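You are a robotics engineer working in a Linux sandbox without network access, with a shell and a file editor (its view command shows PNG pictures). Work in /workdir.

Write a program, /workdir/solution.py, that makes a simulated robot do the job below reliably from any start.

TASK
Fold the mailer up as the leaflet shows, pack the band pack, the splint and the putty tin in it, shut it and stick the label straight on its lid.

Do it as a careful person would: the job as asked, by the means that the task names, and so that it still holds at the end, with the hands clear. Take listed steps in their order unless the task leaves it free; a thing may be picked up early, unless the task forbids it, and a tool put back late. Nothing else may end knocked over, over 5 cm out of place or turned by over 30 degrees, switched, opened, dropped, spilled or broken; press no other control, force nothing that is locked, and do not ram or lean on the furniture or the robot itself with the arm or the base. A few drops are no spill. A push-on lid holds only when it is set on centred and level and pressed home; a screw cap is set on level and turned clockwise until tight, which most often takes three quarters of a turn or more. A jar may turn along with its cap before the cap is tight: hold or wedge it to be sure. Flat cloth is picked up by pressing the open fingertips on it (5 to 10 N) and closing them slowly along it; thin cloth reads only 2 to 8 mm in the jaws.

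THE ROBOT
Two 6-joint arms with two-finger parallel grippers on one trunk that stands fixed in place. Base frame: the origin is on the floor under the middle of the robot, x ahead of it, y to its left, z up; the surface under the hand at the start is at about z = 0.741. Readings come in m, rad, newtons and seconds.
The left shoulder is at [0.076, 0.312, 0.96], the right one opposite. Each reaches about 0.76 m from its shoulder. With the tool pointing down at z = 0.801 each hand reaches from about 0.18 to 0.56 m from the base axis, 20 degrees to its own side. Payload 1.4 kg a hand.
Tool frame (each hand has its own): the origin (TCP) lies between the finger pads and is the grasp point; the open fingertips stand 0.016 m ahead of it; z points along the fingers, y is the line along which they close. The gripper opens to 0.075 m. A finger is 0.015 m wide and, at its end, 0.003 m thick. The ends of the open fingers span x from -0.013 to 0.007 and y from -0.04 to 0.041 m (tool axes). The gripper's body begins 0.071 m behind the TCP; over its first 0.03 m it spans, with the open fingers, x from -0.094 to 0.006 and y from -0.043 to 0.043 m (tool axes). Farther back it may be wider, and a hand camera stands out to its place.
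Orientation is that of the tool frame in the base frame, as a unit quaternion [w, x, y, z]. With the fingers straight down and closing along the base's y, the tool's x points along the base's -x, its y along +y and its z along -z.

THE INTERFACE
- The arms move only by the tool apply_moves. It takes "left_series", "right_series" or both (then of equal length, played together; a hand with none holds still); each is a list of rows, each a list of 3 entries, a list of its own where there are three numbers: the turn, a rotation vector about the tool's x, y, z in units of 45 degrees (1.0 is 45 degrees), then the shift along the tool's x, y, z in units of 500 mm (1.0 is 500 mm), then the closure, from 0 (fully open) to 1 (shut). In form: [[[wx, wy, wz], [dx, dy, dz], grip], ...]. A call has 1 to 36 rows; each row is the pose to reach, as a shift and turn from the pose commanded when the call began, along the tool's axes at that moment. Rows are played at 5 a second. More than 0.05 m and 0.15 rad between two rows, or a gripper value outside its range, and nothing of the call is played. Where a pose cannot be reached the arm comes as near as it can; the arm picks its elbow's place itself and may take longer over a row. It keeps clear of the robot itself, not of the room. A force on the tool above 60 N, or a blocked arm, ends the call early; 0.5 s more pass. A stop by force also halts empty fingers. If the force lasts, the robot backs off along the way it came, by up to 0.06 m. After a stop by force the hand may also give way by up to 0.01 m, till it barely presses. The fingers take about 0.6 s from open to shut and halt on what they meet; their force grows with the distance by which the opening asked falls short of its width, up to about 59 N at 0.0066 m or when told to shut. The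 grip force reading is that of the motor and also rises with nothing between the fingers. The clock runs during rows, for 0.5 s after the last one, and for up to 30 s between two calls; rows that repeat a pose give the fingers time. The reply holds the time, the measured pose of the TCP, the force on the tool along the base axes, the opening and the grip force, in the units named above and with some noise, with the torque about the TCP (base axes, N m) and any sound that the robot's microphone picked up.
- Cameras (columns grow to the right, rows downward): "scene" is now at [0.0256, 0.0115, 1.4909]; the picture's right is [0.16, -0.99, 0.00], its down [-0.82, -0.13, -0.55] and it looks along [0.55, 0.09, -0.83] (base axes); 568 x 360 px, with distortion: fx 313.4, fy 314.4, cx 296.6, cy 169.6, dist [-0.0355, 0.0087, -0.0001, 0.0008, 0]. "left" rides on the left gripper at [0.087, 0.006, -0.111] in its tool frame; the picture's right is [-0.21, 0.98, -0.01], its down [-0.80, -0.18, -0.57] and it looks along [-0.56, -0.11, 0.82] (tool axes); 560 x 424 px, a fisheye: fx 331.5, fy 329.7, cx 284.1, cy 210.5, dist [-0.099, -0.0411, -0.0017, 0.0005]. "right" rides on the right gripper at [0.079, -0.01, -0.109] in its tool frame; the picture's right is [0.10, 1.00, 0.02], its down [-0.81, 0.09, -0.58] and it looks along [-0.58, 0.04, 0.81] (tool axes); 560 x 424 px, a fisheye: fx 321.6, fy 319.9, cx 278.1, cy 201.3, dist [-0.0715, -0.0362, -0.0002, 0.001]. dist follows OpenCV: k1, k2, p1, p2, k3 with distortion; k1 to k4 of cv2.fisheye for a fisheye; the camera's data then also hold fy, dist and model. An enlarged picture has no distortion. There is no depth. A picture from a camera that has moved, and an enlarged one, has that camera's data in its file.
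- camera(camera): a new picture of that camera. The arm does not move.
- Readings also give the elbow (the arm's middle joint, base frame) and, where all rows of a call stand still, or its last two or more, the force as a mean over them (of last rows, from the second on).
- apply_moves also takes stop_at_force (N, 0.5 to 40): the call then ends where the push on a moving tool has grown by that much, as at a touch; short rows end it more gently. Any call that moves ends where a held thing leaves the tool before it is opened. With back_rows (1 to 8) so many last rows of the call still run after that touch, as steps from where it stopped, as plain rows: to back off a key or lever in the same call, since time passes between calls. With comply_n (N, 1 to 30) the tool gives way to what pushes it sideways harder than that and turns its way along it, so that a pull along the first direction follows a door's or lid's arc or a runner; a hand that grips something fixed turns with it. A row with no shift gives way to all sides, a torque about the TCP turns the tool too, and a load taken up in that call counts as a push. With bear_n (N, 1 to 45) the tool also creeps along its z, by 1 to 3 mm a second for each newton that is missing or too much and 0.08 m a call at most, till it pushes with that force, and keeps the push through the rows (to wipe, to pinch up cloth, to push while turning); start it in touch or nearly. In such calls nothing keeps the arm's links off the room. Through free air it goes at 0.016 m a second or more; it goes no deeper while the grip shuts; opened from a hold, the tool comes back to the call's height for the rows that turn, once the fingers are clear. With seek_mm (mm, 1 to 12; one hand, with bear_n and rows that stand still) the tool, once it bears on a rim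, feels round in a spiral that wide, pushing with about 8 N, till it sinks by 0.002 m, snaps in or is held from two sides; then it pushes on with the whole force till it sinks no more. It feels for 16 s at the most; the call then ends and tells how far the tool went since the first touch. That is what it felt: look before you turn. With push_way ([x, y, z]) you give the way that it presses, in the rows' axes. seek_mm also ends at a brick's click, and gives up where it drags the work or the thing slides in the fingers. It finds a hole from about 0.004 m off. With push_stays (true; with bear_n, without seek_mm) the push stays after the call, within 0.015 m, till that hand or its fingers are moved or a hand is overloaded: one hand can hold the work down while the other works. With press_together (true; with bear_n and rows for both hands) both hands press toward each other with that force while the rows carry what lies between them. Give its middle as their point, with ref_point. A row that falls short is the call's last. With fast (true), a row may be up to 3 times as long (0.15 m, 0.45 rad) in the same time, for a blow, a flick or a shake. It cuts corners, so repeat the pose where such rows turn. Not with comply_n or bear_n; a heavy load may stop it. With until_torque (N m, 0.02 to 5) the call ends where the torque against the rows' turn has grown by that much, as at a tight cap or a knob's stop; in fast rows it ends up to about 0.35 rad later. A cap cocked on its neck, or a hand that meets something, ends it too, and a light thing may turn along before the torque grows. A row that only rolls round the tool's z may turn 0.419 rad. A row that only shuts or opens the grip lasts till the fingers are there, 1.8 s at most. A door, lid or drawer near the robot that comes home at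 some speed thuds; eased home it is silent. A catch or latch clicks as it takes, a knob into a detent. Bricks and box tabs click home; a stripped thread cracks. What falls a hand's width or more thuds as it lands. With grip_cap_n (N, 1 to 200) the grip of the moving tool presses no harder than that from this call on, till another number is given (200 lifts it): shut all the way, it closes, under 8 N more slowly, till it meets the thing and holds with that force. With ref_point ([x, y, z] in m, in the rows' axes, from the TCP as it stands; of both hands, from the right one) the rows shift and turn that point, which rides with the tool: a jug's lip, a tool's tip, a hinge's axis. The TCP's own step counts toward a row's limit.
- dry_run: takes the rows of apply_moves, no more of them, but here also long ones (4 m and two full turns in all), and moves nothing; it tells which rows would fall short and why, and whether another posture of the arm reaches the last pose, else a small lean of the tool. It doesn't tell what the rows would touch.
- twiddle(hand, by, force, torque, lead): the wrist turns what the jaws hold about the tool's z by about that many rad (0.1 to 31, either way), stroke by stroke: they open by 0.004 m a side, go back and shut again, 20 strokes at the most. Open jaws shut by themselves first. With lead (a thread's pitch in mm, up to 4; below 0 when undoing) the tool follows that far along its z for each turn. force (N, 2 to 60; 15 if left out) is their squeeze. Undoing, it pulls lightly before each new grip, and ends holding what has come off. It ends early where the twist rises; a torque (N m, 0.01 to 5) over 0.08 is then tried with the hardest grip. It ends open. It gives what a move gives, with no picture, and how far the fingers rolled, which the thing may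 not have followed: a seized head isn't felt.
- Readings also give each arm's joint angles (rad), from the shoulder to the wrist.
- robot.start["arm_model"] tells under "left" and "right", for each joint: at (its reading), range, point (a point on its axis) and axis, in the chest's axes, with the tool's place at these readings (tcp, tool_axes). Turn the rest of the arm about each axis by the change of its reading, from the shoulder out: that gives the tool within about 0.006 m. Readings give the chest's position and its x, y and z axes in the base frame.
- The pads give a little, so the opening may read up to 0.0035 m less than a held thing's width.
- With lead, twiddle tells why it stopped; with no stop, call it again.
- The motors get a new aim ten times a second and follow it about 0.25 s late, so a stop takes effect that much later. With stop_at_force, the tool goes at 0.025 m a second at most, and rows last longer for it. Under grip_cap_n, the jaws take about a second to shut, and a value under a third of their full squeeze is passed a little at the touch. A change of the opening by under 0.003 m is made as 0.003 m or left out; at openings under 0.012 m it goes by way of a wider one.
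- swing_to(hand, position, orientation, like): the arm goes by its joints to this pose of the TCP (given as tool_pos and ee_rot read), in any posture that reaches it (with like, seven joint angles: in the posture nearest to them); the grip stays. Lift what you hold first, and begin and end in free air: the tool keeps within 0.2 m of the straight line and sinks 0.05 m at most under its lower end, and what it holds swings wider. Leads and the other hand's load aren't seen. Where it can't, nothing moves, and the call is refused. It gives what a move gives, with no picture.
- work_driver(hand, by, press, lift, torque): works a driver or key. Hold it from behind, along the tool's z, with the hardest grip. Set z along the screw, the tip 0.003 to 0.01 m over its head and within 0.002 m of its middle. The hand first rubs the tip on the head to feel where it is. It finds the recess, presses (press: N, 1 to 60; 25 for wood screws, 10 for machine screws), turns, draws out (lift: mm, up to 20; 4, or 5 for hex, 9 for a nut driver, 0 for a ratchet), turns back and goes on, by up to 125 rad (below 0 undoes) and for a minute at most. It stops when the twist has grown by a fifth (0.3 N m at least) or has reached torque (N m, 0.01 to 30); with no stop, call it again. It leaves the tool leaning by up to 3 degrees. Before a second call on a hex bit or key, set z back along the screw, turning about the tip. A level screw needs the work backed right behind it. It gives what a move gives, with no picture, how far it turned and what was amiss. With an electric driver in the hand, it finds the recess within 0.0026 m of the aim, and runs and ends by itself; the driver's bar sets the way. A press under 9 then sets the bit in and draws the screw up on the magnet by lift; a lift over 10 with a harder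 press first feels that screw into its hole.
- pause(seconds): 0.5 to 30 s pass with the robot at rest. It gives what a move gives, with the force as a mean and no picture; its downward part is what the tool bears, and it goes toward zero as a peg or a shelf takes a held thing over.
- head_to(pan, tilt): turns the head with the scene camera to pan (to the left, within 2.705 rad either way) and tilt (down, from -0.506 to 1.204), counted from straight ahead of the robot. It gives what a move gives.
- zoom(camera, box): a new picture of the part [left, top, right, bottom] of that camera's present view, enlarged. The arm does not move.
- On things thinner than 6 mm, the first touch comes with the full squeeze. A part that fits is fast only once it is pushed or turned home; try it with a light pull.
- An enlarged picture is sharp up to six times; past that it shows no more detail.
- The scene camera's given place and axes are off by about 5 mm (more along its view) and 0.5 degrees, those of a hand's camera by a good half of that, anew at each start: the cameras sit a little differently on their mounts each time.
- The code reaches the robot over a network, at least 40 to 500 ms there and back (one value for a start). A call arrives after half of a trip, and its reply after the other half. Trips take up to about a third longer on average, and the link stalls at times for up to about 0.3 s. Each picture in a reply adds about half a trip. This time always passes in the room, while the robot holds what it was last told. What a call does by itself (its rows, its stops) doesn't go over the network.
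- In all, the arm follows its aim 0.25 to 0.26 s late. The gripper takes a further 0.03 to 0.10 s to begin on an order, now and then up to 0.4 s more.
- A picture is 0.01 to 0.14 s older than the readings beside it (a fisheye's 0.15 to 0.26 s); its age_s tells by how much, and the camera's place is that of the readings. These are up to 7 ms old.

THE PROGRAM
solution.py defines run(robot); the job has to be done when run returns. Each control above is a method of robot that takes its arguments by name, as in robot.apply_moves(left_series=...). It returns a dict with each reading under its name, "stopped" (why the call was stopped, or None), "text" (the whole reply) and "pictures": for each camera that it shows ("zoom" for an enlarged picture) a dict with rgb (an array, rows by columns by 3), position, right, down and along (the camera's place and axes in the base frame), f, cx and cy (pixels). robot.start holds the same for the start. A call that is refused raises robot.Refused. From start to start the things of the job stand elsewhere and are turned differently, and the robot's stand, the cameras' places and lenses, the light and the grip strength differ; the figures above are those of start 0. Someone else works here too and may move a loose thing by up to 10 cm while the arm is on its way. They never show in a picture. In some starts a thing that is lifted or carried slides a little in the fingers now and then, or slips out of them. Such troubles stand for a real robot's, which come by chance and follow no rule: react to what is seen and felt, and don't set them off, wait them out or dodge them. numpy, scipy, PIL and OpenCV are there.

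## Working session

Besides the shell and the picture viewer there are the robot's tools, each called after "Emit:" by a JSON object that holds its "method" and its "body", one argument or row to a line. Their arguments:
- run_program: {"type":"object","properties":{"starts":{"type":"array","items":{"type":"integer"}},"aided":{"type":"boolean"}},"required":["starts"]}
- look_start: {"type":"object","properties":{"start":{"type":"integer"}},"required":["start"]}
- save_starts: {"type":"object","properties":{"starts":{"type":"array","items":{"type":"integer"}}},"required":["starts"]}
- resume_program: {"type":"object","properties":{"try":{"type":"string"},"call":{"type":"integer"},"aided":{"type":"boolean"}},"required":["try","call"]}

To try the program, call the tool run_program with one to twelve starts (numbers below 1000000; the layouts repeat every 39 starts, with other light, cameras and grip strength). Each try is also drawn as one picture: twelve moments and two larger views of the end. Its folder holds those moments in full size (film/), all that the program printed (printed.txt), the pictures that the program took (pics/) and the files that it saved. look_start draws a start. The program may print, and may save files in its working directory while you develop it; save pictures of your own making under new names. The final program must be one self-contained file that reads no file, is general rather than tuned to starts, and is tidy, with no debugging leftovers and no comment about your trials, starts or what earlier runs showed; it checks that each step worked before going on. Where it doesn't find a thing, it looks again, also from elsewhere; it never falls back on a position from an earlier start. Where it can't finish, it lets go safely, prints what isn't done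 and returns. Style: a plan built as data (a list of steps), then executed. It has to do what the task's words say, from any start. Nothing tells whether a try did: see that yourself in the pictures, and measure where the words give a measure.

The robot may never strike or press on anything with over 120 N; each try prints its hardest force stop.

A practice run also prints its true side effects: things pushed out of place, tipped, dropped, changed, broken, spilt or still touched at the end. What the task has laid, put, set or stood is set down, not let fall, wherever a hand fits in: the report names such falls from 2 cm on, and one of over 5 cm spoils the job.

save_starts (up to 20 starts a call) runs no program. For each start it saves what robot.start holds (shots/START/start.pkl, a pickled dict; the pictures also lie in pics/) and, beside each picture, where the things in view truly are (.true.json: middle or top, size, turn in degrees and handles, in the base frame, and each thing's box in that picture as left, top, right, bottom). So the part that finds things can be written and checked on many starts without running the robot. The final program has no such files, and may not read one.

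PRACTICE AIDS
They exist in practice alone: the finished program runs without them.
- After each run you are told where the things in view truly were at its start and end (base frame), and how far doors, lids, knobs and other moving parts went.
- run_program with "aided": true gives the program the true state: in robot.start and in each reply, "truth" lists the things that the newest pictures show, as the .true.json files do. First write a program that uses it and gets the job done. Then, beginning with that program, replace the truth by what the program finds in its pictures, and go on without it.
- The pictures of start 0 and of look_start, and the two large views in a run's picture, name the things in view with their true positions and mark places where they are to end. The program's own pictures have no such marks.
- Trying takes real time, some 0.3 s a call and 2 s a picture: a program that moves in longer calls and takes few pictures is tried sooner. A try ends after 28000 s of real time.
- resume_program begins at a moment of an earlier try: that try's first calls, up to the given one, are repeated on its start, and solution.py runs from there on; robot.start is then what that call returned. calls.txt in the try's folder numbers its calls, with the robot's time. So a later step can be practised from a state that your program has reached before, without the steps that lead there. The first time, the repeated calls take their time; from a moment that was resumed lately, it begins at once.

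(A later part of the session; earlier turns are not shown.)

Emit:
{"method": "resume_program", "body": {
  "try": "079_start12",
  "call": 265,
  "aided": true
}}

```text
start 12: the program ran to its end; ended at 718 s after 4 calls; force stops 0; side effects: none; picture: runs/080_start12/film.png
truly, at the start (base frame, m): mailer middle [0.45, 0.119, 0.736], turned -84.0 degrees; band pack middle [0.473, -0.23, 0.743], turned -16.0 degrees; mailer inside top [0.454, 0.119, 0.737], turned -84.0 degrees; splint middle [0.573, 0.466, 0.744], turned 74.0 degrees; putty tin middle [0.482, 0.424, 0.743], turned 27.0 degrees; label middle [0.66, -0.149, 0.809], turned -109.0 degrees; mailer right front ear middle [0.372, -0.017, 0.736], turned to -0.0 degrees (shut 90.0, open 0.0); mailer right wall top middle [0.468, -0.05, 0.736], turned to 0.0 degrees (shut 90.0, open 0.0); mailer right inner wall middle [0.472, -0.084, 0.736], turned to 0.0 degrees (shut 90.0, open 0.0); mailer right outer wall middle [0.464, -0.015, 0.736], turned to 0.0 degrees (shut 90.0, open 0.0); mailer front wall middle [0.358, 0.109, 0.736], turned to 0.0 degrees (shut 90.0, open 0.0); mailer right back ear middle [0.555, 0.002, 0.736], turned to 0.0 degrees (shut 90.0, open 0.0); mailer back wall middle [0.543, 0.129, 0.736], turned to -0.0 degrees (shut 90.0, open 0.0); mailer left front ear middle [0.346, 0.236, 0.736], turned to -0.0 degrees (shut 90.0, open 0.0); mailer left inner wall middle [0.429, 0.322, 0.736], turned to 0.0 degrees (shut 90.0, open 0.0); mailer right lid wing middle [0.647, 0.024, 0.736], turned to 0.0 degrees (shut 90.0, open 0.0)
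truly, at the end (base frame, m): mailer middle [0.38, 0.044, 0.736], turned -90.0 degrees; band pack middle [0.473, -0.23, 0.743], turned -16.0 degrees; mailer inside top [0.384, 0.044, 0.737], turned -90.0 degrees; splint middle [0.573, 0.466, 0.744], turned 74.0 degrees; putty tin middle [0.482, 0.424, 0.743], turned 27.0 degrees; label middle [0.66, -0.149, 0.809], turned -109.0 degrees; mailer left wall top middle [0.379, 0.186, 0.789], turned to 34.9 degrees (shut 90.0, open 0.0); mailer left lid wing middle [0.446, 0.158, 0.86], turned to 19.7 degrees (shut 90.0, open 0.0); mailer left inner wall middle [0.38, 0.157, 0.803], turned to 71.6 degrees (shut 90.0, open 0.0); mailer left outer wall middle [0.38, 0.167, 0.761], turned to 52.5 degrees (shut 90.0, open 0.0); mailer left front ear middle [0.342, 0.147, 0.769], turned to 82.3 degrees (shut 90.0, open 0.0); mailer right inner wall middle [0.381, -0.125, 0.803], turned to 43.2 degrees (shut 90.0, open 0.0); mailer left back ear middle [0.417, 0.148, 0.769], turned to 82.5 degrees (shut 90.0, open 0.0); mailer right wall top middle [0.381, -0.116, 0.771], turned to 2.4 degrees (shut 90.0, open 0.0)
truly, parts that move: mailer right front ear turns from 90 (shut) to 0 (open) degrees: -0 at the start, -0 to 84.9 on the way, 84.2 at the end; mailer right wall top turns from 90 (shut) to 0 (open) degrees: 0 at the start, 0 to 2.5 on the way, 2.4 at the end; mailer right inner wall turns from 90 (shut) to 0 (open) degrees: 0 at the start, 0 to 43.4 on the way, 43.2 at the end; mailer right outer wall turns from 90 (shut) to 0 (open) degrees: 0 at the start, 0 to 40.2 on the way, 32 at the end; mailer front wall turns from 90 (shut) to 0 (open) degrees: 0 at the start, 0 to 85.7 on the way, 83.7 at the end; mailer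 right back ear turns from 90 (shut) to 0 (open) degrees: 0 at the start, 0 to 81.6 on the way, 79.5 at the end; mailer back wall turns from 90 (shut) to 0 (open) degrees: -0 at the start, -0 to 86.2 on the way, 83.9 at the end; mailer left front ear turns from 90 (shut) to 0 (open) degrees: -0 at the start, -0 to 90 on the way, 82.3 at the end
```

```bash
cd /workdir && cat > ls.sh <<'E'
N=${N:-70} W=250 sh l.sh 2 1 4 | grep -v -E "plan z|x[0-9]\.[0-9]:" | sed -E 's/ [LR][a-z]+~[0-9.]+//g; s/M\[.*t0 \|//; s/ [LR][bf]e=(8|9)[0-9.]*//g'
E
sh ls.sh
```

```text
why: reach 1 of 1
  why z [-0 7 -6] x [-0 -6 -7] table/trunk 30 other 79 {}
Trouble the left hand has no room at stop 14 of its stroke ['run', 'roll_side', '_why_planned', '_planned', 'plan', 'plan', 'plan_stroke']
```

```bash
cd /workdir && cat > tmp/t.py <<'E'
import sys;sys.path.insert(0,'/workdir')
from solution import *
for mx in (.36,.38,.42):
 M=level(mx,.044,.735,-90*DEG)
 for th in (40,48):
  for fy in (0,.25):
    T=M@touch((-95,20,18),EX,None,EX,axes((0,math.sin(th*DEG),-math.cos(th*DEG)),-EY)[None],closure=.8).poses[0]
    P=pushing('left',T,M[:3,:3]@[-9,28*fy,-28],PALM);q,r=solve_arm('left',P)
    print(mx,th,fy,'body',apply(P,[-0.044,0,-0.085])*1e3,'wrist',arm_balls('left',q)[0][0]*1e3,'cam',apply(P,[.086,0,-.122])*1e3,'room %.2f'%r,'gap %.3f %.2f'%gap(T,P))
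E
python3 tmp/t.py
```

```text
0.36 40 0 body [277 205 801] wrist [262 177 876] cam [143 214 800] room 0.46 gap 0.150 0.52
0.36 40 0.25 body [305 196 811] wrist [279 171 885] cam [171 201 791] room 0.49 gap 0.112 0.38
0.36 48 0 body [261 209 793] wrist [237 180 866] cam [127 224 780] room 0.35 gap 0.160 0.57
0.36 48 0.25 body [286 200 802] wrist [253 173 873] cam [155 211 771] room 0.38 gap 0.124 0.44
0.38 40 0 body [295 205 796] wrist [281 177 872] cam [160 212 797] room 0.53 gap 0.153 0.52
0.38 40 0.25 body [323 196 807] wrist [298 172 881] cam [189 200 788] room 0.56 gap 0.115 0.38
0.38 48 0 body [278 209 788] wrist [256 180 861] cam [144 222 777] room 0.41 gap 0.165 0.58
0.38 48 0.25 body [304 200 798] wrist [272 174 869] cam [172 209 768] room 0.44 gap 0.128 0.44
0.42 40 0 body [331 204 786] wrist [319 178 863] cam [196 209 790] room 0.67 gap 0.161 0.53
0.42 40 0.25 body [360 197 798] wrist [337 174 873] cam [226 200 781] room 0.71 gap 0.122 0.39
0.42 48 0 body [312 207 778] wrist [293 180 852] cam [178 218 770] room 0.55 gap 0.174 0.59
0.42 48 0.25 body [340 200 789] wrist [310 176 861] cam [207 208 762] room 0.58 gap 0.136 0.45
```

```bash
cd /workdir && python3 - <<'E'
p='src/fold.py';s=open(p).read()
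s=s.replace("0.74, -0.67), -EY)[None]","0.67, -0.74), -EY)[None]").replace("force=(s * push, 0, -press),\n                  at","force=(s * push, 0.3 * press, -press),\n                  at")
s=s.replace("(93, 28, 20, 4, 2), (95, 28, 7, 4, 0)","(93, 24, 20, 4, 2), (95, 24, 7, 4, 0)").replace("(95, 27, 7, 9, 6), (95, 25, 14, 9, 12), (95, 22, 18, 9, 20)","(95, 23, 7, 9, 6), (95, 19, 14, 9, 12), (95, 16, 18, 9, 20)").replace("(95, 20, 18, 9, 28), (95, 30, 18, 1, 0), (82, 36","(95, 14, 18, 9, 28), (95, 24, 18, 1, 0), (82, 30")
open(p,'w').write(s)
E
sh f.sh e36
```

```text
   plan z-7+2-6 x-2-9-2; z-6+4-5 x-3-8-2; z-4+5-7 x-2-8-4; z-1+5-7 x-1-8-5; z+0+6-7 x+0-7-6; z+0+6-7 x+0-7-6; z+0+6-7 x+0-7-6; z+0+6-7 x+0-7-6; z+0+6-7 x+0-7-6;
 cpu 1.511512041091919
```

Emit:
{"method": "resume_program", "body": {
  "try": "079_start12",
  "call": 265,
  "aided": true
}}

```text
start 12: the program ran to its end; ended at 744 s after 16 calls; force stops 0; side effects: kit box is still touched; kit box left inner is still touched; kit box left roll is still touched; picture: runs/081_start12/film.png
truly, at the start (base frame, m): mailer middle [0.45, 0.119, 0.736], turned -84.0 degrees; band pack middle [0.473, -0.23, 0.743], turned -16.0 degrees; mailer inside top [0.454, 0.119, 0.737], turned -84.0 degrees; splint middle [0.573, 0.466, 0.744], turned 74.0 degrees; putty tin middle [0.482, 0.424, 0.743], turned 27.0 degrees; label middle [0.66, -0.149, 0.809], turned -109.0 degrees; mailer right front ear middle [0.372, -0.017, 0.736], turned to -0.0 degrees (shut 90.0, open 0.0); mailer right wall top middle [0.468, -0.05, 0.736], turned to 0.0 degrees (shut 90.0, open 0.0); mailer right inner wall middle [0.472, -0.084, 0.736], turned to 0.0 degrees (shut 90.0, open 0.0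); mailer right outer wall middle [0.464, -0.015, 0.736], turned to 0.0 degrees (shut 90.0, open 0.0); mailer front wall middle [0.358, 0.109, 0.736], turned to 0.0 degrees (shut 90.0, open 0.0); mailer right back ear middle [0.555, 0.002, 0.736], turned to 0.0 degrees (shut 90.0, open 0.0); mailer back wall middle [0.543, 0.129, 0.736], turned to -0.0 degrees (shut 90.0, open 0.0); mailer left front ear middle [0.346, 0.236, 0.736], turned to -0.0 degrees (shut 90.0, open 0.0); mailer left inner wall middle [0.429, 0.322, 0.736], turned to 0.0 degrees (shut 90.0, open 0.0); mailer right lid wing middle [0.647, 0.024, 0.736], turned to 0.0 degrees (shut 90.0, open 0.0)
truly, at the end (base frame, m): mailer middle [0.38, 0.044, 0.736], turned -89.0 degrees; band pack middle [0.473, -0.23, 0.743], turned -16.0 degrees; mailer inside top [0.384, 0.044, 0.737], turned -89.0 degrees; splint middle [0.573, 0.466, 0.744], turned 74.0 degrees; putty tin middle [0.482, 0.424, 0.743], turned 27.0 degrees; label middle [0.66, -0.149, 0.809], turned -109.0 degrees; mailer left outer wall middle [0.379, 0.147, 0.767], turned to 90.3 degrees (shut 90.0, open 0.0); mailer left inner wall middle [0.379, 0.141, 0.771], turned to 117.1 degrees (shut 90.0, open 0.0); mailer left back ear middle [0.417, 0.145, 0.769], turned to 89.8 degrees (shut 90.0, open 0.0); mailer left wall top middle [0.379, 0.144, 0.8], turned to 62.6 degrees (shut 90.0, open 0.0); mailer left front ear middle [0.341, 0.144, 0.769], turned to 89.8 degrees (shut 90.0, open 0.0); mailer front wall middle [0.314, 0.043, 0.767], turned to 82.7 degrees (shut 90.0, open 0.0); mailer right front ear middle [0.343, -0.059, 0.769], turned to 84.2 degrees (shut 90.0, open 0.0); mailer back wall middle [0.445, 0.045, 0.767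], turned to 82.7 degrees (shut 90.0, open 0.0); mailer right back ear middle [0.42, -0.06, 0.769], turned to 79.5 degrees (shut 90.0, open 0.0); mailer right outer wall middle [0.381, -0.086, 0.752], turned to 32.0 degrees (shut 90.0, open 0.0)
truly, parts that move: mailer right front ear turns from 90 (shut) to 0 (open) degrees: -0 at the start, -0 to 84.2 on the way, 84.2 at the end; mailer right wall top turns from 90 (shut) to 0 (open) degrees: 0 at the start, 0 to 2.4 on the way, 2.4 at the end; mailer right inner wall turns from 90 (shut) to 0 (open) degrees: 0 at the start, 0 to 43.2 on the way, 43.2 at the end; mailer right outer wall turns from 90 (shut) to 0 (open) degrees: 0 at the start, 0 to 32 on the way, 32 at the end; mailer front wall turns from 90 (shut) to 0 (open) degrees: 0 at the start, 0 to 83.7 on the way, 82.7 at the end; mailer right back ear turns from 90 (shut) to 0 (open) degrees: 0 at the start, 0 to 79.5 on the way, 79.5 at the end; mailer back wall turns from 90 (shut) to 0 (open) degrees: -0 at the start, -0 to 83.9 on the way, 82.7 at the end; mailer left front ear turns from 90 (shut) to 0 (open) degrees: -0 at the start, -0 to 90 on the way, 89.8 at the end
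```

```bash
cd /workdir && sh ls.sh
```

```text
[726s] held z[-1 3 -8]: r tip[34 -13 -1] F[-0 3 20] o0   B=83.9 F=83.7 Rbe=79.5 Ri=43.2 Ro=32.0
[732s]   3/9 lag[-3 1 -3]: l tip[-98 19 62] F[-1 2 -4] o41   B=81.8 F=82.3 Li=71.5 Lo=80.1 Lt=34.8 Lw=19.7 Rbe=79.5
[734s]   6/9 lag[-0 1 -5]: l tip[-87 19 47] F[-3 -2 2] o32   B=81.8 F=82.2 Li=92.7 Lo=90.4 Lt=44.4 Lw=19.7 Rbe=79.5
[736s]   9/9 lag[2 -2 -6]: l tip[-104 22 31] F[3 -1 2] o20   B=82.0 F=82.3 Li=121.7 Lo=90.4 Lt=52.3 Rbe=79.5 Ro=32.0
[737s]   1/1 lag[5 -1 -6]: l tip[-103 21 30] F[1 -1 1] o9   B=82.1 F=82.3 Li=122.2 Lo=90.5 Lt=57.2 Rbe=79.5 Ro=32.0
[739s]   1/1 lag[6 -1 -6]: l tip[-105 21 30] F[5 -2 9] o9   B=82.2 F=82.4 Li=121.3 Lo=90.4 Lt=58.2 Rbe=79.5 Ro=32.0
[740s]   1/1 lag[5 -0 0]: l tip[-107 20 19] F[5 0 4] o13   B=82.3 F=82.4 Li=120.2 Lo=90.4 Lt=59.3 Rbe=79.5 Ro=32.0
[742s]   1/1 lag[7 2 3]: l tip[-110 18 14] F[6 1 10] o17   B=82.4 F=82.5 Li=119.5 Lo=90.4 Lt=60.1 Rbe=79.5 Ro=32.0
   >> [743s]  right hand out of reach, approached as far as the arm can: row 2 (row 2: the arm would meet the robot's body; short by 0.004 m and 0.017 rad)
Trouble the left hand was stopped in its stroke ['run', 'roll_side', '_played', 'play']
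```

```bash
cd /workdir && wc src/*.py exp/dev.py exp/stored.py && cat src/core.py src/blank.py src/motion.py
```

```text
   71   429  3348 src/blank.py
  254  1429 10089 src/core.py
  313  2215 16411 src/fold.py
  396  2469 19857 src/motion.py
   20   125  1087 src/slide.py
  180  1115  9056 src/work.py
  136   468  7828 exp/dev.py
    1   234  2125 exp/stored.py
 1371  8484 69801 total
import contextlib
import math
import re
from dataclasses import dataclass, field, replace

import cv2
import numpy as np
from scipy.optimize import least_squares
from scipy.sparse.csgraph import dijkstra
from scipy.spatial.transform import Rotation

MM = 0.001
DEG = math.pi / 180
EX, EY, EZ = np.eye(3)
HANDS = ("left", "right")
OTHER = {"left": "right", "right": "left"}
SIDE = {"left": -1, "right": 1}


class Trouble(Exception):
    """Something that did not work."""


# ---------------------------------------------------------------- geometry
# Poses are 4 x 4 matrices. Most functions also take stacks of them.

def unit(v):
    v = np.asarray(v, float)
    return v / (np.linalg.norm(v, axis=-1, keepdims=True) + 1e-12)


def rot(vector):
    return Rotation.from_rotvec(np.array(vector, float)).as_matrix()


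def rotvec(matrix):
    return Rotation.from_matrix(np.array(matrix)).as_rotvec()


def pose(turn=None, place=(0, 0, 0)):
    turn, place = np.eye(3) if turn is None else turn, np.asarray(place, float)
    T = np.zeros(np.broadcast_shapes(turn.shape[:-2], place.shape[:-1]) + (4, 4))
    T[..., :3, :3], T[..., :3, 3], T[..., 3, 3] = turn, place, 1
    return T


def level(x, y, z, yaw):
    return pose(rot(EZ * yaw), (x, y, z))


def yaw_of(T):
    return math.atan2(T[1, 0], T[0, 0])


def inverse(T):
    back = np.swapaxes(T[..., :3, :3], -1, -2)
    return pose(back, -(back @ T[..., :3, 3:])[..., 0])


def apply(T, points):
    """Points taken through a pose; a stack of poses gives a stack of point sets."""
    points = np.asarray(points, float)
    shift = T[..., None, :3, 3] if T.ndim > 2 and points.ndim > 1 else T[..., :3, 3]
    return points @ np.swapaxes(T[..., :3, :3], -1, -2) + shift


def axes(z, x):
    """The turn whose z axis is z and whose x axis is as near x as it can be."""
    z = unit(z)
    x = unit(np.asarray(x, float) - z * np.dot(x, z))
    return np.column_stack([x, np.cross(z, x), z])


def about(point, vector):
    """A turn by a rotation vector about a line through a point."""
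    R = rot(vector)
    return pose(R, point - R @ np.asarray(point, float))


def blend(A, B, share):
    share = np.asarray(share, float)[..., None]
    turn = rotvec(A[:3, :3].T @ B[:3, :3])
    return pose(A[:3, :3] @ rot(turn * share), A[:3, 3] + (B[:3, 3] - A[:3, 3]) * share)


def gap(A, B):
    """Distance and angle between poses."""
    cosine = (np.sum(A[..., :3, :3] * B[..., :3, :3], axis=(-1, -2)) - 1) / 2
    return np.linalg.norm(A[..., :3, 3] - B[..., :3, 3], axis=-1), np.arccos(np.clip(cosine, -1, 1))


def wrap(angle, period=2 * math.pi):
    return (angle + period / 2) % period - period / 2


def along_outline(corners, step):
    """Points on a closed outline, and the outline's direction at each."""
    points, ways = [], []
    for a, b in zip(corners, np.roll(corners, -1, 0)):
        count = max(1, round(np.linalg.norm(b - a) / step))
        points.append(a + np.outer((np.arange(count) + 0.5) / count, b - a))
        ways.append(np.tile(unit(b - a), (count, 1)))
    return np.vstack(points), np.vstack(ways)


# ---------------------------------------------------------------- arms
# Joint vectors: base yaw, shoulder, elbow, wrist pitch, wrist yaw, roll, with the same signs for both arms.

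ARM_BASE = {"left": np.array([0.06, 0.3, 0.96]), "right": np.array([0.06, -0.3, 0.96])}
LINKS = np.array([[0.02, 0, 0], [0, 0, 0.264], [0.245, 0, 0.06], [0.074, 0, 0], [0, 0, 0], [0.1663, 0, -0.044]])
JOINT_AXES = np.array([EZ, EY, EY, EY, -EZ, EX])
JOINT_SKEWS = np.array([np.cross(np.eye(3), axis) for axis in JOINT_AXES])
FLANGE = np.array([[0.0, 0, 1], [0, 1, 0], [-1, 0, 0]])
JOINT_LOW = np.array([-2.5, -1.535, -1.535, -1.535, -1.535, -2.059])
JOINT_HIGH = np.array([2.5, 2.059, 1.483, 1.535, 1.535, 2.059])
JOINT_STIFFNESS = np.array([80.0, 80, 80, 10, 10, 10])
JOINT_LAG = np.array([0.003, 0.007, 0.005, 0.005, 0.006, 0.004])
TIP = (-1 * MM, 0, 16 * MM)
PALM = (6 * MM, 0, -50 * MM)


def reading_from_joints(hand, q):
    s = SIDE[hand]
    return [float(v) for v in (s * q[0], q[1], 0, q[2] + math.pi / 2, q[3], s * q[4] + math.pi / 2, s * q[5])]


def forward(hand, q):
    """The tool's pose, and a point on each joint's axis with that axis."""
    q = np.asarray(q, float)
    R, p = np.broadcast_to(np.eye(3), q.shape[:-1] + (3, 3)), np.broadcast_to(ARM_BASE[hand], q.shape[:-1] + (3,))
    points, lines = [], []
    for j, skew in enumerate(JOINT_SKEWS):
        points.append(p)
        lines.append(R @ JOINT_AXES[j])
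        angle = q[..., j, None, None]
        R = R @ (np.eye(3) + np.sin(angle) * skew + (1 - np.cos(angle)) * (skew @ skew))
        p = p + R @ LINKS[j]
    return pose(R @ FLANGE, p), np.stack(points, -2), np.stack(lines, -2)


def joint_room(q):
    return np.minimum(q - JOINT_LOW, JOINT_HIGH - q).min(-1)


def solve_arm(hand, T):
    """Joints for a tool pose, elbow up, and their least distance from a limit (below 0: out of reach)."""
    F = T[..., :3, :3] @ FLANGE.T
    x, y, z = np.moveaxis(T[..., :3, 3] - F @ LINKS[5] - ARM_BASE[hand], -1, 0)
    yaw = np.arctan2(y, x)
    c, s = np.cos(yaw)[..., None], np.sin(yaw)[..., None]
    ahead, across = c * F[..., 0, :] + s * F[..., 1, :], c * F[..., 1, :] - s * F[..., 0, :]
    side = -np.arcsin(np.clip(across[..., 0], -1, 1))
    pitch = np.arctan2(-F[..., 2, 0], ahead[..., 0])
    roll = np.arctan2(-across[..., 2], across[..., 1])
    r = np.hypot(x, y) - LINKS[0, 0] - LINKS[3, 0] * np.cos(pitch)
    h = z + LINKS[3, 0] * np.sin(pitch)
    upper, fore, span = LINKS[1, 2], math.hypot(LINKS[2, 0], LINKS[2, 2]), np.hypot(r, h)
    bend = np.arccos(np.clip((span ** 2 - upper ** 2 - fore ** 2) / (2 * upper * fore), -1, 1))
    shoulder = np.arctan2(r, h) - np.arctan2(fore * np.sin(bend), upper + fore * np.cos(bend))
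    elbow = bend - math.atan2(LINKS[2, 0], LINKS[2, 2])
    q = np.stack([yaw, shoulder, elbow, wrap(pitch - shoulder - elbow), side, roll], -1)
    return q, np.minimum(joint_room(q), 8 * (upper + fore - 0.005 - span))


def pushing(hand, T, force, at=TIP):
    """The pose to ask of the soft joints so that a point of the tool, stopped at T, pushes with this force."""
    q = solve_arm(hand, T)[0]
    _, points, lines = forward(hand, q)
    levers = np.cross(lines, apply(T, at)[..., None, :] - points)
    return forward(hand, q + (levers @ np.asarray(force, float)[..., None])[..., 0] / JOINT_STIFFNESS)[0]


def gravity_torques(hand, q):
    T, points, lines = forward(hand, q)
    middles = np.concatenate([(points[..., 1:4, :] + points[..., 2:5, :]) / 2, points[..., 4:5, :],
                              apply(T, [-0.044, 0, -0.095])[..., None, :]], -2)
    weights = -9.81 * np.triu(np.tile([1.24, 0.85, 0.46, 0.35, 0.6], (6, 1)), -1)
    moments = weights @ middles - weights.sum(1)[:, None] * points
    return lines[..., 0] * moments[..., 1] - lines[..., 1] * moments[..., 0]


# ---------------------------------------------------------------- cameras

class View:
    """A picture with its camera's lens and place."""

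    def __init__(self, data):
        self.rgb = np.asarray(data["rgb"])
        u, _, vt = np.linalg.svd(np.column_stack([data["right"], data["down"], data["along"]]))
        self.given = pose(u @ vt, data["position"])
        self.pose = self.given
        self.focal = np.array([data["f"], data.get("fy", data["f"])], float)
        self.centre = np.array([data["cx"], data["cy"]], float)
        self.model = data.get("model")
        self.dist = np.asarray(data.get("dist", np.zeros(5)), float)
        self.size = np.array(self.rgb.shape[1::-1])

    def project(self, points, place=None):
        T = self.pose if place is None else place
        c = (np.asarray(points, float) - T[:3, 3]) @ T[:3, :3]
        k = self.dist
        if self.model == "fisheye":
            r = np.hypot(c[..., 0], c[..., 1]) + 1e-12
            t = np.minimum(np.arctan2(r, c[..., 2]), 1.25)
            t2 = t * t
            xy = c[..., :2] * (t * (1 + t2 * (k[0] + t2 * (k[1] + t2 * (k[2] + t2 * k[3])))) / r)[..., None]
        else:
            xy = c[..., :2] / np.maximum(c[..., 2:], 1e-3)
            if self.model:
                x, y = xy[..., 0], xy[..., 1]
                r2 = np.minimum(x * x + y * y, 3.0)
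                g = 1 + r2 * (k[0] + r2 * (k[1] + r2 * k[4]))
                xy = np.stack([x * g + 2 * k[2] * x * y + k[3] * (r2 + 2 * x * x),
                               y * g + 2 * k[3] * x * y + k[2] * (r2 + 2 * y * y)], -1)
        return xy * self.focal + self.centre

    def rays(self, pixels):
        xy = (np.asarray(pixels, float) - self.centre) / self.focal
        k = self.dist
        if self.model == "fisheye":
            d = np.linalg.norm(xy, axis=-1, keepdims=True) + 1e-12
            t = np.linspace(0, 1.2, 240)
            t = np.interp(d, t * (1 + k[0] * t ** 2 + k[1] * t ** 4 + k[2] * t ** 6 + k[3] * t ** 8), t)
            c = np.concatenate([xy / d * np.sin(t), np.cos(t)], -1)
        else:
            if self.model:
                xy = cv2.undistortPoints(xy.reshape(-1, 1, 2), np.eye(3), k).reshape(xy.shape)
            c = np.concatenate([xy, np.ones_like(xy[..., :1])], -1)
            c /= np.linalg.norm(c, axis=-1, keepdims=True)
        return c @ self.pose[:3, :3].T

    def on_plane(self, pixels, height):
        d, o = self.rays(pixels), self.pose[:3, 3]
        return o + d * ((height - o[2]) / np.minimum(d[..., 2:], -1e-3))

    def inside(self, pixels, border=2):
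        return np.all((pixels >= border) & (pixels <= self.size - 1 - border), axis=-1)


def sample(image, pixels):
    """Values of an image at a grid of fractional pixels."""
    pixels = np.asarray(pixels, np.float32)
    return cv2.remap(image, pixels[..., 0], pixels[..., 1], cv2.INTER_LINEAR, borderMode=cv2.BORDER_REPLICATE)


def read_pose(reply, hand):
    w, x, y, z = reply[hand + "_ee_rot"]
    return pose(Rotation.from_quat([x, y, z, w]).as_matrix(), reply[hand + "_tool_pos"])


def quaternion(T):
    x, y, z, w = Rotation.from_matrix(T[:3, :3]).as_quat()
    return [float(w), float(x), float(y), float(z)]


# ---------------------------------------------------------------- the mailer
# Its frame: origin under the middle of its floor, x to its right, y toward its lid, z up.

CARD = 3 * MM


def _both_sides(half):
    return half + [(-x, y) for x, y in reversed(half) if x]


def _panels():
    """name: (parent, point on the crease, axis that folds it up, outline), for the flat blank in mm."""
    ear = [(100, 65), (153.5, 65), (157, 68.5), (157, 106), (132.5, 119.5), (100, 122)]
    panels = {
        "floor": (None, (0, 0), (1, 0), _both_sides([(103.2, -61.5), (103.2, 61.5)])),
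        "front": ("floor", (0, -61.5), (-1, 0),
                  _both_sides([(0, -114), (7.5, -117), (10.5, -124.5), (100, -124.5), (100, -61.5)])),
        "back": ("floor", (0, 61.5), (1, 0), _both_sides([(100, 61.5), (100, 124.5)])),
        "lid": ("back", (0, 124.5), (1, 0), _both_sides([(92.2, 124.5), (92.2, 244)])),
        "tuck": ("lid", (0, 244), (1, 0),
                 _both_sides([(87.3, 244), (87.3, 278), (84.5, 289), (76.5, 297), (65.5, 300)])),
    }
    side = {
        "front ear": ("front", 100, [(x, -y) for x, y in reversed(ear)]),
        "back ear": ("back", 100, ear),
        "outer": ("floor", 103.2, [(103.2, -61.5), (166.4, -62.3), (166.4, 62.3), (103.2, 61.5)]),
        "top": ("outer", 166.4, [(166.4, -58), (173.1, -58), (173.1, 58), (166.4, 58)]),
        "inner": ("top", 173.1, [(173.1, -58), (233.7, -55.5), (233.7, 55.5), (173.1, 58)]),
        "wing": ("lid", 92.2, [(92.2, 126.5), (99, 127), (110, 131.5), (128, 148), (145.7, 176.5),
                               (145.7, 217.5), (92.2, 236.5)]),
    }
    for hand, s in (("left", -1), ("right", 1)):
        for name, (parent, crease, outline) in side.items():
            panels[f"{hand} {name}"] = (f"{hand} {parent}" if parent in side else parent, (s * crease, 0),
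                                        (0, -s), [(s * x, y) for x, y in outline[::s]])
    return {name: (parent, np.array([*point, 1.5]) * MM, np.array([*axis, 0.0]),
                   np.array([(x, y, 1.5) for x, y in outline]) * MM)
            for name, (parent, point, axis, outline) in panels.items()}


PANELS = _panels()


def folded(angles):
    """For each panel, the motion that takes it from the flat blank to where these creases (degrees) put it."""
    places = {None: np.eye(4)}
    for name, (parent, point, axis, _) in PANELS.items():
        angle = angles.get(name, 0.0)
        places[name] = places[parent] @ about(point, axis * angle * DEG) if angle else places[parent]
    return places



def _cover(outline):
    """Points spread over a panel."""
    low, high = outline.min(0), outline.max(0)
    grid = [(x, y, low[2]) for x in np.arange(low[0] + 0.012, high[0], 0.016)
            for y in np.arange(low[1] + 0.012, high[1], 0.016)
            if cv2.pointPolygonTest(outline[:, :2].astype(np.float32), (x, y), True) > 0.005]
    return np.vstack([outline, along_outline(outline, 0.01)[0], np.reshape(grid, (-1, 3))])


PANEL_POINTS = {name: _cover(panel[3]) for name, panel in PANELS.items()}


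def raised_points(angles, without=()):
    """Points of the panels that stand off the table."""
    places = folded(angles)
    points = np.vstack([apply(places[name], PANEL_POINTS[name]) for name in PANELS if name not in without])
    return points[points[:, 2] > 5 * MM]


# ---------------------------------------------------------------- keeping clear

FULL_OPENING = 75 * MM


def arm_balls(hand, q):
    """Balls that cover an arm from its upper arm to its wrist: centres and radii."""
    _, points, lines = forward(hand, q)
    shoulder, elbow, knuckle, wrist = (points[..., j, :] for j in (1, 2, 3, 4))
    crook = elbow + 0.055 * unit(np.cross(knuckle - elbow, lines[..., 2, :]))
    centres = [wrist - 0.01 * lines[..., 4, :], wrist - 0.07 * lines[..., 4, :], knuckle]
    centres += [knuckle + (crook - knuckle) * s for s in (0.25, 0.5, 0.75, 1)] + [elbow, (shoulder + 2 * elbow) / 3]
    return np.stack(centres, -2), np.array([44, 46, 54, 40, 40, 45, 50, 58, 52]) * MM


def gripper_balls(T, closure):
    half = (1 - closure) * FULL_OPENING / 2 / MM
    balls = [(-44, 0, -115, 40), (86, 0, -122, 20), (50, 0, -122, 12), (15, 0, -122, 12)]
    for s in (-1, 1):
        balls += [(x, s * max(20, half + 10), -70, 33) for x in (-15, -72)]
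        balls += [(-20, s * half, -32, 28), (-3, s * half, 2, 14)]
    balls = np.array(balls) * MM
    return apply(T, balls[:, :3]), balls[:, 3]


def whole_arm(hand, T, closure):
    """Balls for an arm and its gripper at one or more poses, in one list."""
    T = np.reshape(T, (-1, 4, 4))
< truncated lines 366-424 >
...   def route(self, start, goal, closure, random):
        """Joint vectors of a free way between two poses."""
        ends = np.array([start, goal])
        end_joints, end_gaps = solve_arm(self.hand, ends)[0], self.clearance(ends, closure)
        weights = np.array([0.4, 0.4, 0.3, 0.2, 0.2, 0.12])

        def free(a, b):
            q = np.linspace(a, b, 3 + int(np.linalg.norm((b - a) * weights) / 0.012))
            off_ends = np.linalg.norm((q[:, None] - end_joints) * weights, axis=2)
            wanted = np.minimum(0.015, (end_gaps - 0.002 + 0.08 * off_ends).min(1))
            return np.all(self.clearance(forward(self.hand, q)[0], closure) >= wanted)

        if free(*end_joints):
            return end_joints
        for count, spread in ((60, 0.05), (200, 0.09), (300, 0.04), (400, 0.12)):
            shares = np.clip(random.uniform(-0.5, 1.5, (count, 1)), 0, 1)
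            T = forward(self.hand, end_joints[0] + shares * (end_joints[1] - end_joints[0]))[0]
            T[:, :3, 3] += (random.normal(0, 0.5, (count, 3)) + random.uniform(0, 2.5, (count, 1)) * EZ
                            - random.uniform(0, 1.5, (count, 1)) * T[:, :3, 2]) * spread
            T[:, :3, :3] = T[:, :3, :3] @ rot(random.normal(0, 2 * spread, (count, 3)))
            q, room = solve_arm(self.hand, T)
            nodes = np.vstack([end_joints, q[(room > 0.05) & (self.clearance(T, closure) > 0.016)]])
            lengths = np.linalg.norm((nodes[:, None] - nodes) * weights, axis=2) + 0.01
            lengths[0, 1] = lengths[1, 0] = 0
            tried = set()
            for _ in range(150):
                before = dijkstra(lengths, indices=1, return_predecessors=True)[1]
                if before[0] < 0:
                    break
                way = [0]
                while way[-1] != 1:
                    way.append(before[way[-1]])
                for a, b in zip(way, way[1:]):
                    if (a, b) not in tried and not free(nodes[a], nodes[b]):
                        lengths[a, b] = lengths[b, a] = 0
                        for node in {a, b} - {0, 1}:
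                            lengths[node] *= 1.15
                            lengths[:, node] *= 1.15
                        break
                    tried.add((a, b))
                else:
                    return nodes[way]
        raise Trouble(f"the {self.hand} hand has no free way")


def _turns():
    """Tool orientations spread over all that point down or sideways."""
    turns = []
    for tilt, count in ((0, 1), (12, 8), (24, 12), (35, 16), (45, 24), (54, 24), (66, 24), (78, 24), (90, 24)):
        for lean in np.arange(count) * 2 * math.pi / count:
            tip_over = rot(tilt * DEG * np.array([math.cos(lean), math.sin(lean), 0]))
            turns += [tip_over @ rot(EZ * heading * DEG) @ axes(-EZ, EX) for heading in range(0, 360, 15)]
    return np.array(turns)


TURNS = _turns()


@dataclass
class Stop:
    """A station of a stroke: the tool poses that would do there, in the work's frame, and what each costs."""

    poses: np.ndarray
    costs: np.ndarray
    angles: dict = field(default_factory=dict)  # the mailer's creases by then
    force: tuple = (0, 0, 0)  # to push with
    at: tuple = TIP  # the point of the tool that pushes
    without: tuple = ()  # what may be brushed
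    closure: float = 1.0
    speed: float = 0.07  # of the way to it
    grasps: np.ndarray = None  # for each pose, the tool's turn on what it holds


def closure_for(opening):
    return 1 - opening * MM / FULL_OPENING


def touch(point, normal=None, like=None, finger=None, turns=TURNS, **more):
    """A stop with the fingertips at a point (mm), lying on a surface with this normal.

    like gives each orientation a cost. Of open fingers, the one that lies toward finger is meant.
    """
    costs = like(turns) if like else np.zeros(len(turns))
    turns, costs = turns[np.isfinite(costs)], costs[np.isfinite(costs)]
    place, thickness = np.asarray(point) * MM - turns @ TIP, 2.5 * MM
    if finger is not None:
        thickness /= 2
        half = (1 - more["closure"]) * FULL_OPENING / 2 + thickness
        place -= turns[:, :, 1] * (half * np.sign(turns[:, :, 1] @ finger))[:, None]
    if normal is not None:
        place += np.outer(np.abs(normal @ turns) @ [8 * MM, thickness, 0], normal)
    return Stop(pose(turns, place), costs, **more)


def either(stops, dislike=1.0):
    """One stop with the poses of several; the earlier ones are liked better."""
    return replace(stops[0], poses=np.vstack([stop.poses for stop in stops]),
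                   costs=np.concatenate([stop.costs + dislike * k for k, stop in enumerate(stops)]))


def near(axis, way, degrees, both_ways=False):
    """A liking for orientations with a tool axis (0, 1, 2) along a way, or either way; none beyond so many degrees."""
    def cost(turns):
        cosine = turns[:, :, axis] @ unit(way)
        off = np.arccos(np.clip(np.abs(cosine) if both_ways else cosine, -1, 1)) / (degrees * DEG)
        return np.where(off < 1, off ** 2, np.inf)
    return cost


def both(*likings):
    return lambda turns: sum(liking(turns) for liking in likings)


def plan_stroke(frame, stops, rooms):
    """A pose for each stop, such that the arm stays in reach, keeps clear and turns little; with their cost."""
    trail, total, last, last_grasps = [], None, None, None
    for stop, room in zip(stops, rooms):
        T = frame @ stop.poses
        q, reach = solve_arm(room.hand, T)
        cost = stop.costs + 0.1 * q[:, 4] ** 4 + 6 * np.minimum(0, SIDE[room.hand] * T[:, 1, 2]) ** 2
        if np.any(stop.force):
            pushed = pushing(room.hand, T, frame[:3, :3] @ stop.force, stop.at)
            reach = np.minimum(reach, solve_arm(room.hand, pushed)[1])
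            cost += (gap(T, pushed)[0] / 0.12) ** 2
        cost += np.where(reach > 0.04, (np.maximum(0, 0.3 - reach) / 0.2) ** 2, np.inf)
        kept = np.flatnonzero(np.isfinite(cost))
        before = np.zeros(len(kept), int)
        if last is not None and len(kept):
            cosine = (T[kept, :3, :3].reshape(-1, 9) @ last.reshape(-1, 9).T - 1) / 2
            ways = np.where(cosine > math.cos(42 * DEG), 8 * (1 - cosine) + total, np.inf)
            if stop.grasps is not None and last_grasps is not None:
                ways += np.abs(stop.grasps[kept, None] - last_grasps) 
            cost[kept] += ways.min(1)
            before, kept = ways.argmin(1)[np.isfinite(cost[kept])], kept[np.isfinite(cost[kept])]
        gaps = room.clearance(T[kept], stop.closure, touching=True) if len(kept) else np.zeros(0)
        if np.any(stop.force) and len(kept):
            gaps = np.minimum(gaps, room.from_robot(pushed[kept], stop.closure))
        cost = cost[kept] + (np.maximum(0, 0.014 - gaps) / 0.006) ** 2
        best = [k for k in np.argsort(cost)[:500] if gaps[k] > 0]
        if not best:
            lack = "no room" if len(kept) else "no reach"
            raise Trouble(f"the {room.hand} hand has {lack} at stop {len(trail)} of its stroke")
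        total, chosen = cost[best], kept[best]
        last, last_grasps = T[chosen, :3, :3], None if stop.grasps is None else stop.grasps[chosen]
        trail.append((T[chosen], before[best]))
    poses, k = [], 0
    for T, before in reversed(trail):
        poses.append(T[k])
        k = before[k]
    return np.array(poses[::-1]), float(total[0])


# ---------------------------------------------------------------- moving

class Arm:
    """One arm: what it was told, what it reads, and how its true pose differs from the read one."""

    # wrist zeros, turn and shift of the base, sag of four joints, play of two, turn and shift of the camera
    USUAL = np.array([0] * 9 + [0.0005, 0.0002, 0.0005, 0.0003, 0.0025, 0.0015] + [0] * 6, float)
    SPREAD = np.array([0.04] * 3 + [0.008] * 3 + [0.007] * 3 + [0.0003, 0.0003, 0.002, 0.001, 0.0015, 0.001]
                      + [0.005] * 3 + [0.003] * 3)

    def __init__(self, hand, start):
        self.hand = hand
        self.errors = self.USUAL.copy()
        self.update(start)
        self.closure = float(np.clip(1 - self.opening / FULL_OPENING, 0, 1))
        self.told = self.sent = self.read
        self.trend = np.zeros(6)
        self.mount = inverse(self.read) @ View(start["pictures"][hand]).given

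    def update(self, reply):
        self.read = read_pose(reply, self.hand)
        self.opening = reply[self.hand + "_opening"]
        self.force = np.array(reply[self.hand + "_contact_force"])

    def send(self, read):
        """The pose to send for a wanted reading: each joint is led by as much as its friction holds it back."""
        before, q = solve_arm(self.hand, np.array([self.told, read]))[0]
        self.trend = np.clip(self.trend + (q - before) / 0.004, -1, 1)
        self.told, self.sent = read, forward(self.hand, q + JOINT_LAG * self.trend)[0]
        return self.sent

    @staticmethod
    def _bend(torques, errors):
        bend = np.zeros_like(torques)
        bend[..., 3:] += errors[:3]
        bend[..., 1:5] += errors[9:13] * torques[..., 1:5]
        bend[..., 3:5] += errors[13:15] * np.tanh(torques[..., 3:5] / 0.1)
        return bend

    def _base(self, errors):
        return pose(None, errors[6:9]) @ about(ARM_BASE[self.hand], errors[3:6])

    def true_at(self, q, torques, errors):
        return self._base(errors) @ forward(self.hand, q + self._bend(torques, errors))[0]

    def to_true(self, read):
        q = solve_arm(self.hand, read)[0]
        return self.true_at(q, gravity_torques(self.hand, q), self.errors)

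    def to_read(self, true):
        q = solve_arm(self.hand, inverse(self._base(self.errors)) @ true)[0]
        q = q - self._bend(gravity_torques(self.hand, q), self.errors)
        return forward(self.hand, np.clip(q, JOINT_LOW + 0.02, JOINT_HIGH - 0.02))[0]

    def camera_mount(self, errors=None):
        errors = self.errors if errors is None else errors
        return self.mount @ pose(rot(errors[15:18]), errors[18:21])

    @property
    def at(self):
        return self.to_true(self.read)

    @property
    def aim(self):
        return self.to_true(self.told)


class Rig:
    """The robot, moved by true poses of its tools."""

    def __init__(self, robot):
        self.robot = robot
        self.arms = {hand: Arm(hand, robot.start) for hand in HANDS}
        self.reply = robot.start
        self.heard = ""

    def note(self, reply):
        self.reply = reply
        self.heard += reply["text"]
        for arm in self.arms.values():
            arm.update(reply)
        return reply

    def wait(self, seconds=0.5):
        self.note(self.robot.pause(seconds=seconds))

    def come_to_rest(self, hand):
        """After a stop, makes the commanded pose known again: it becomes the one that is read."""
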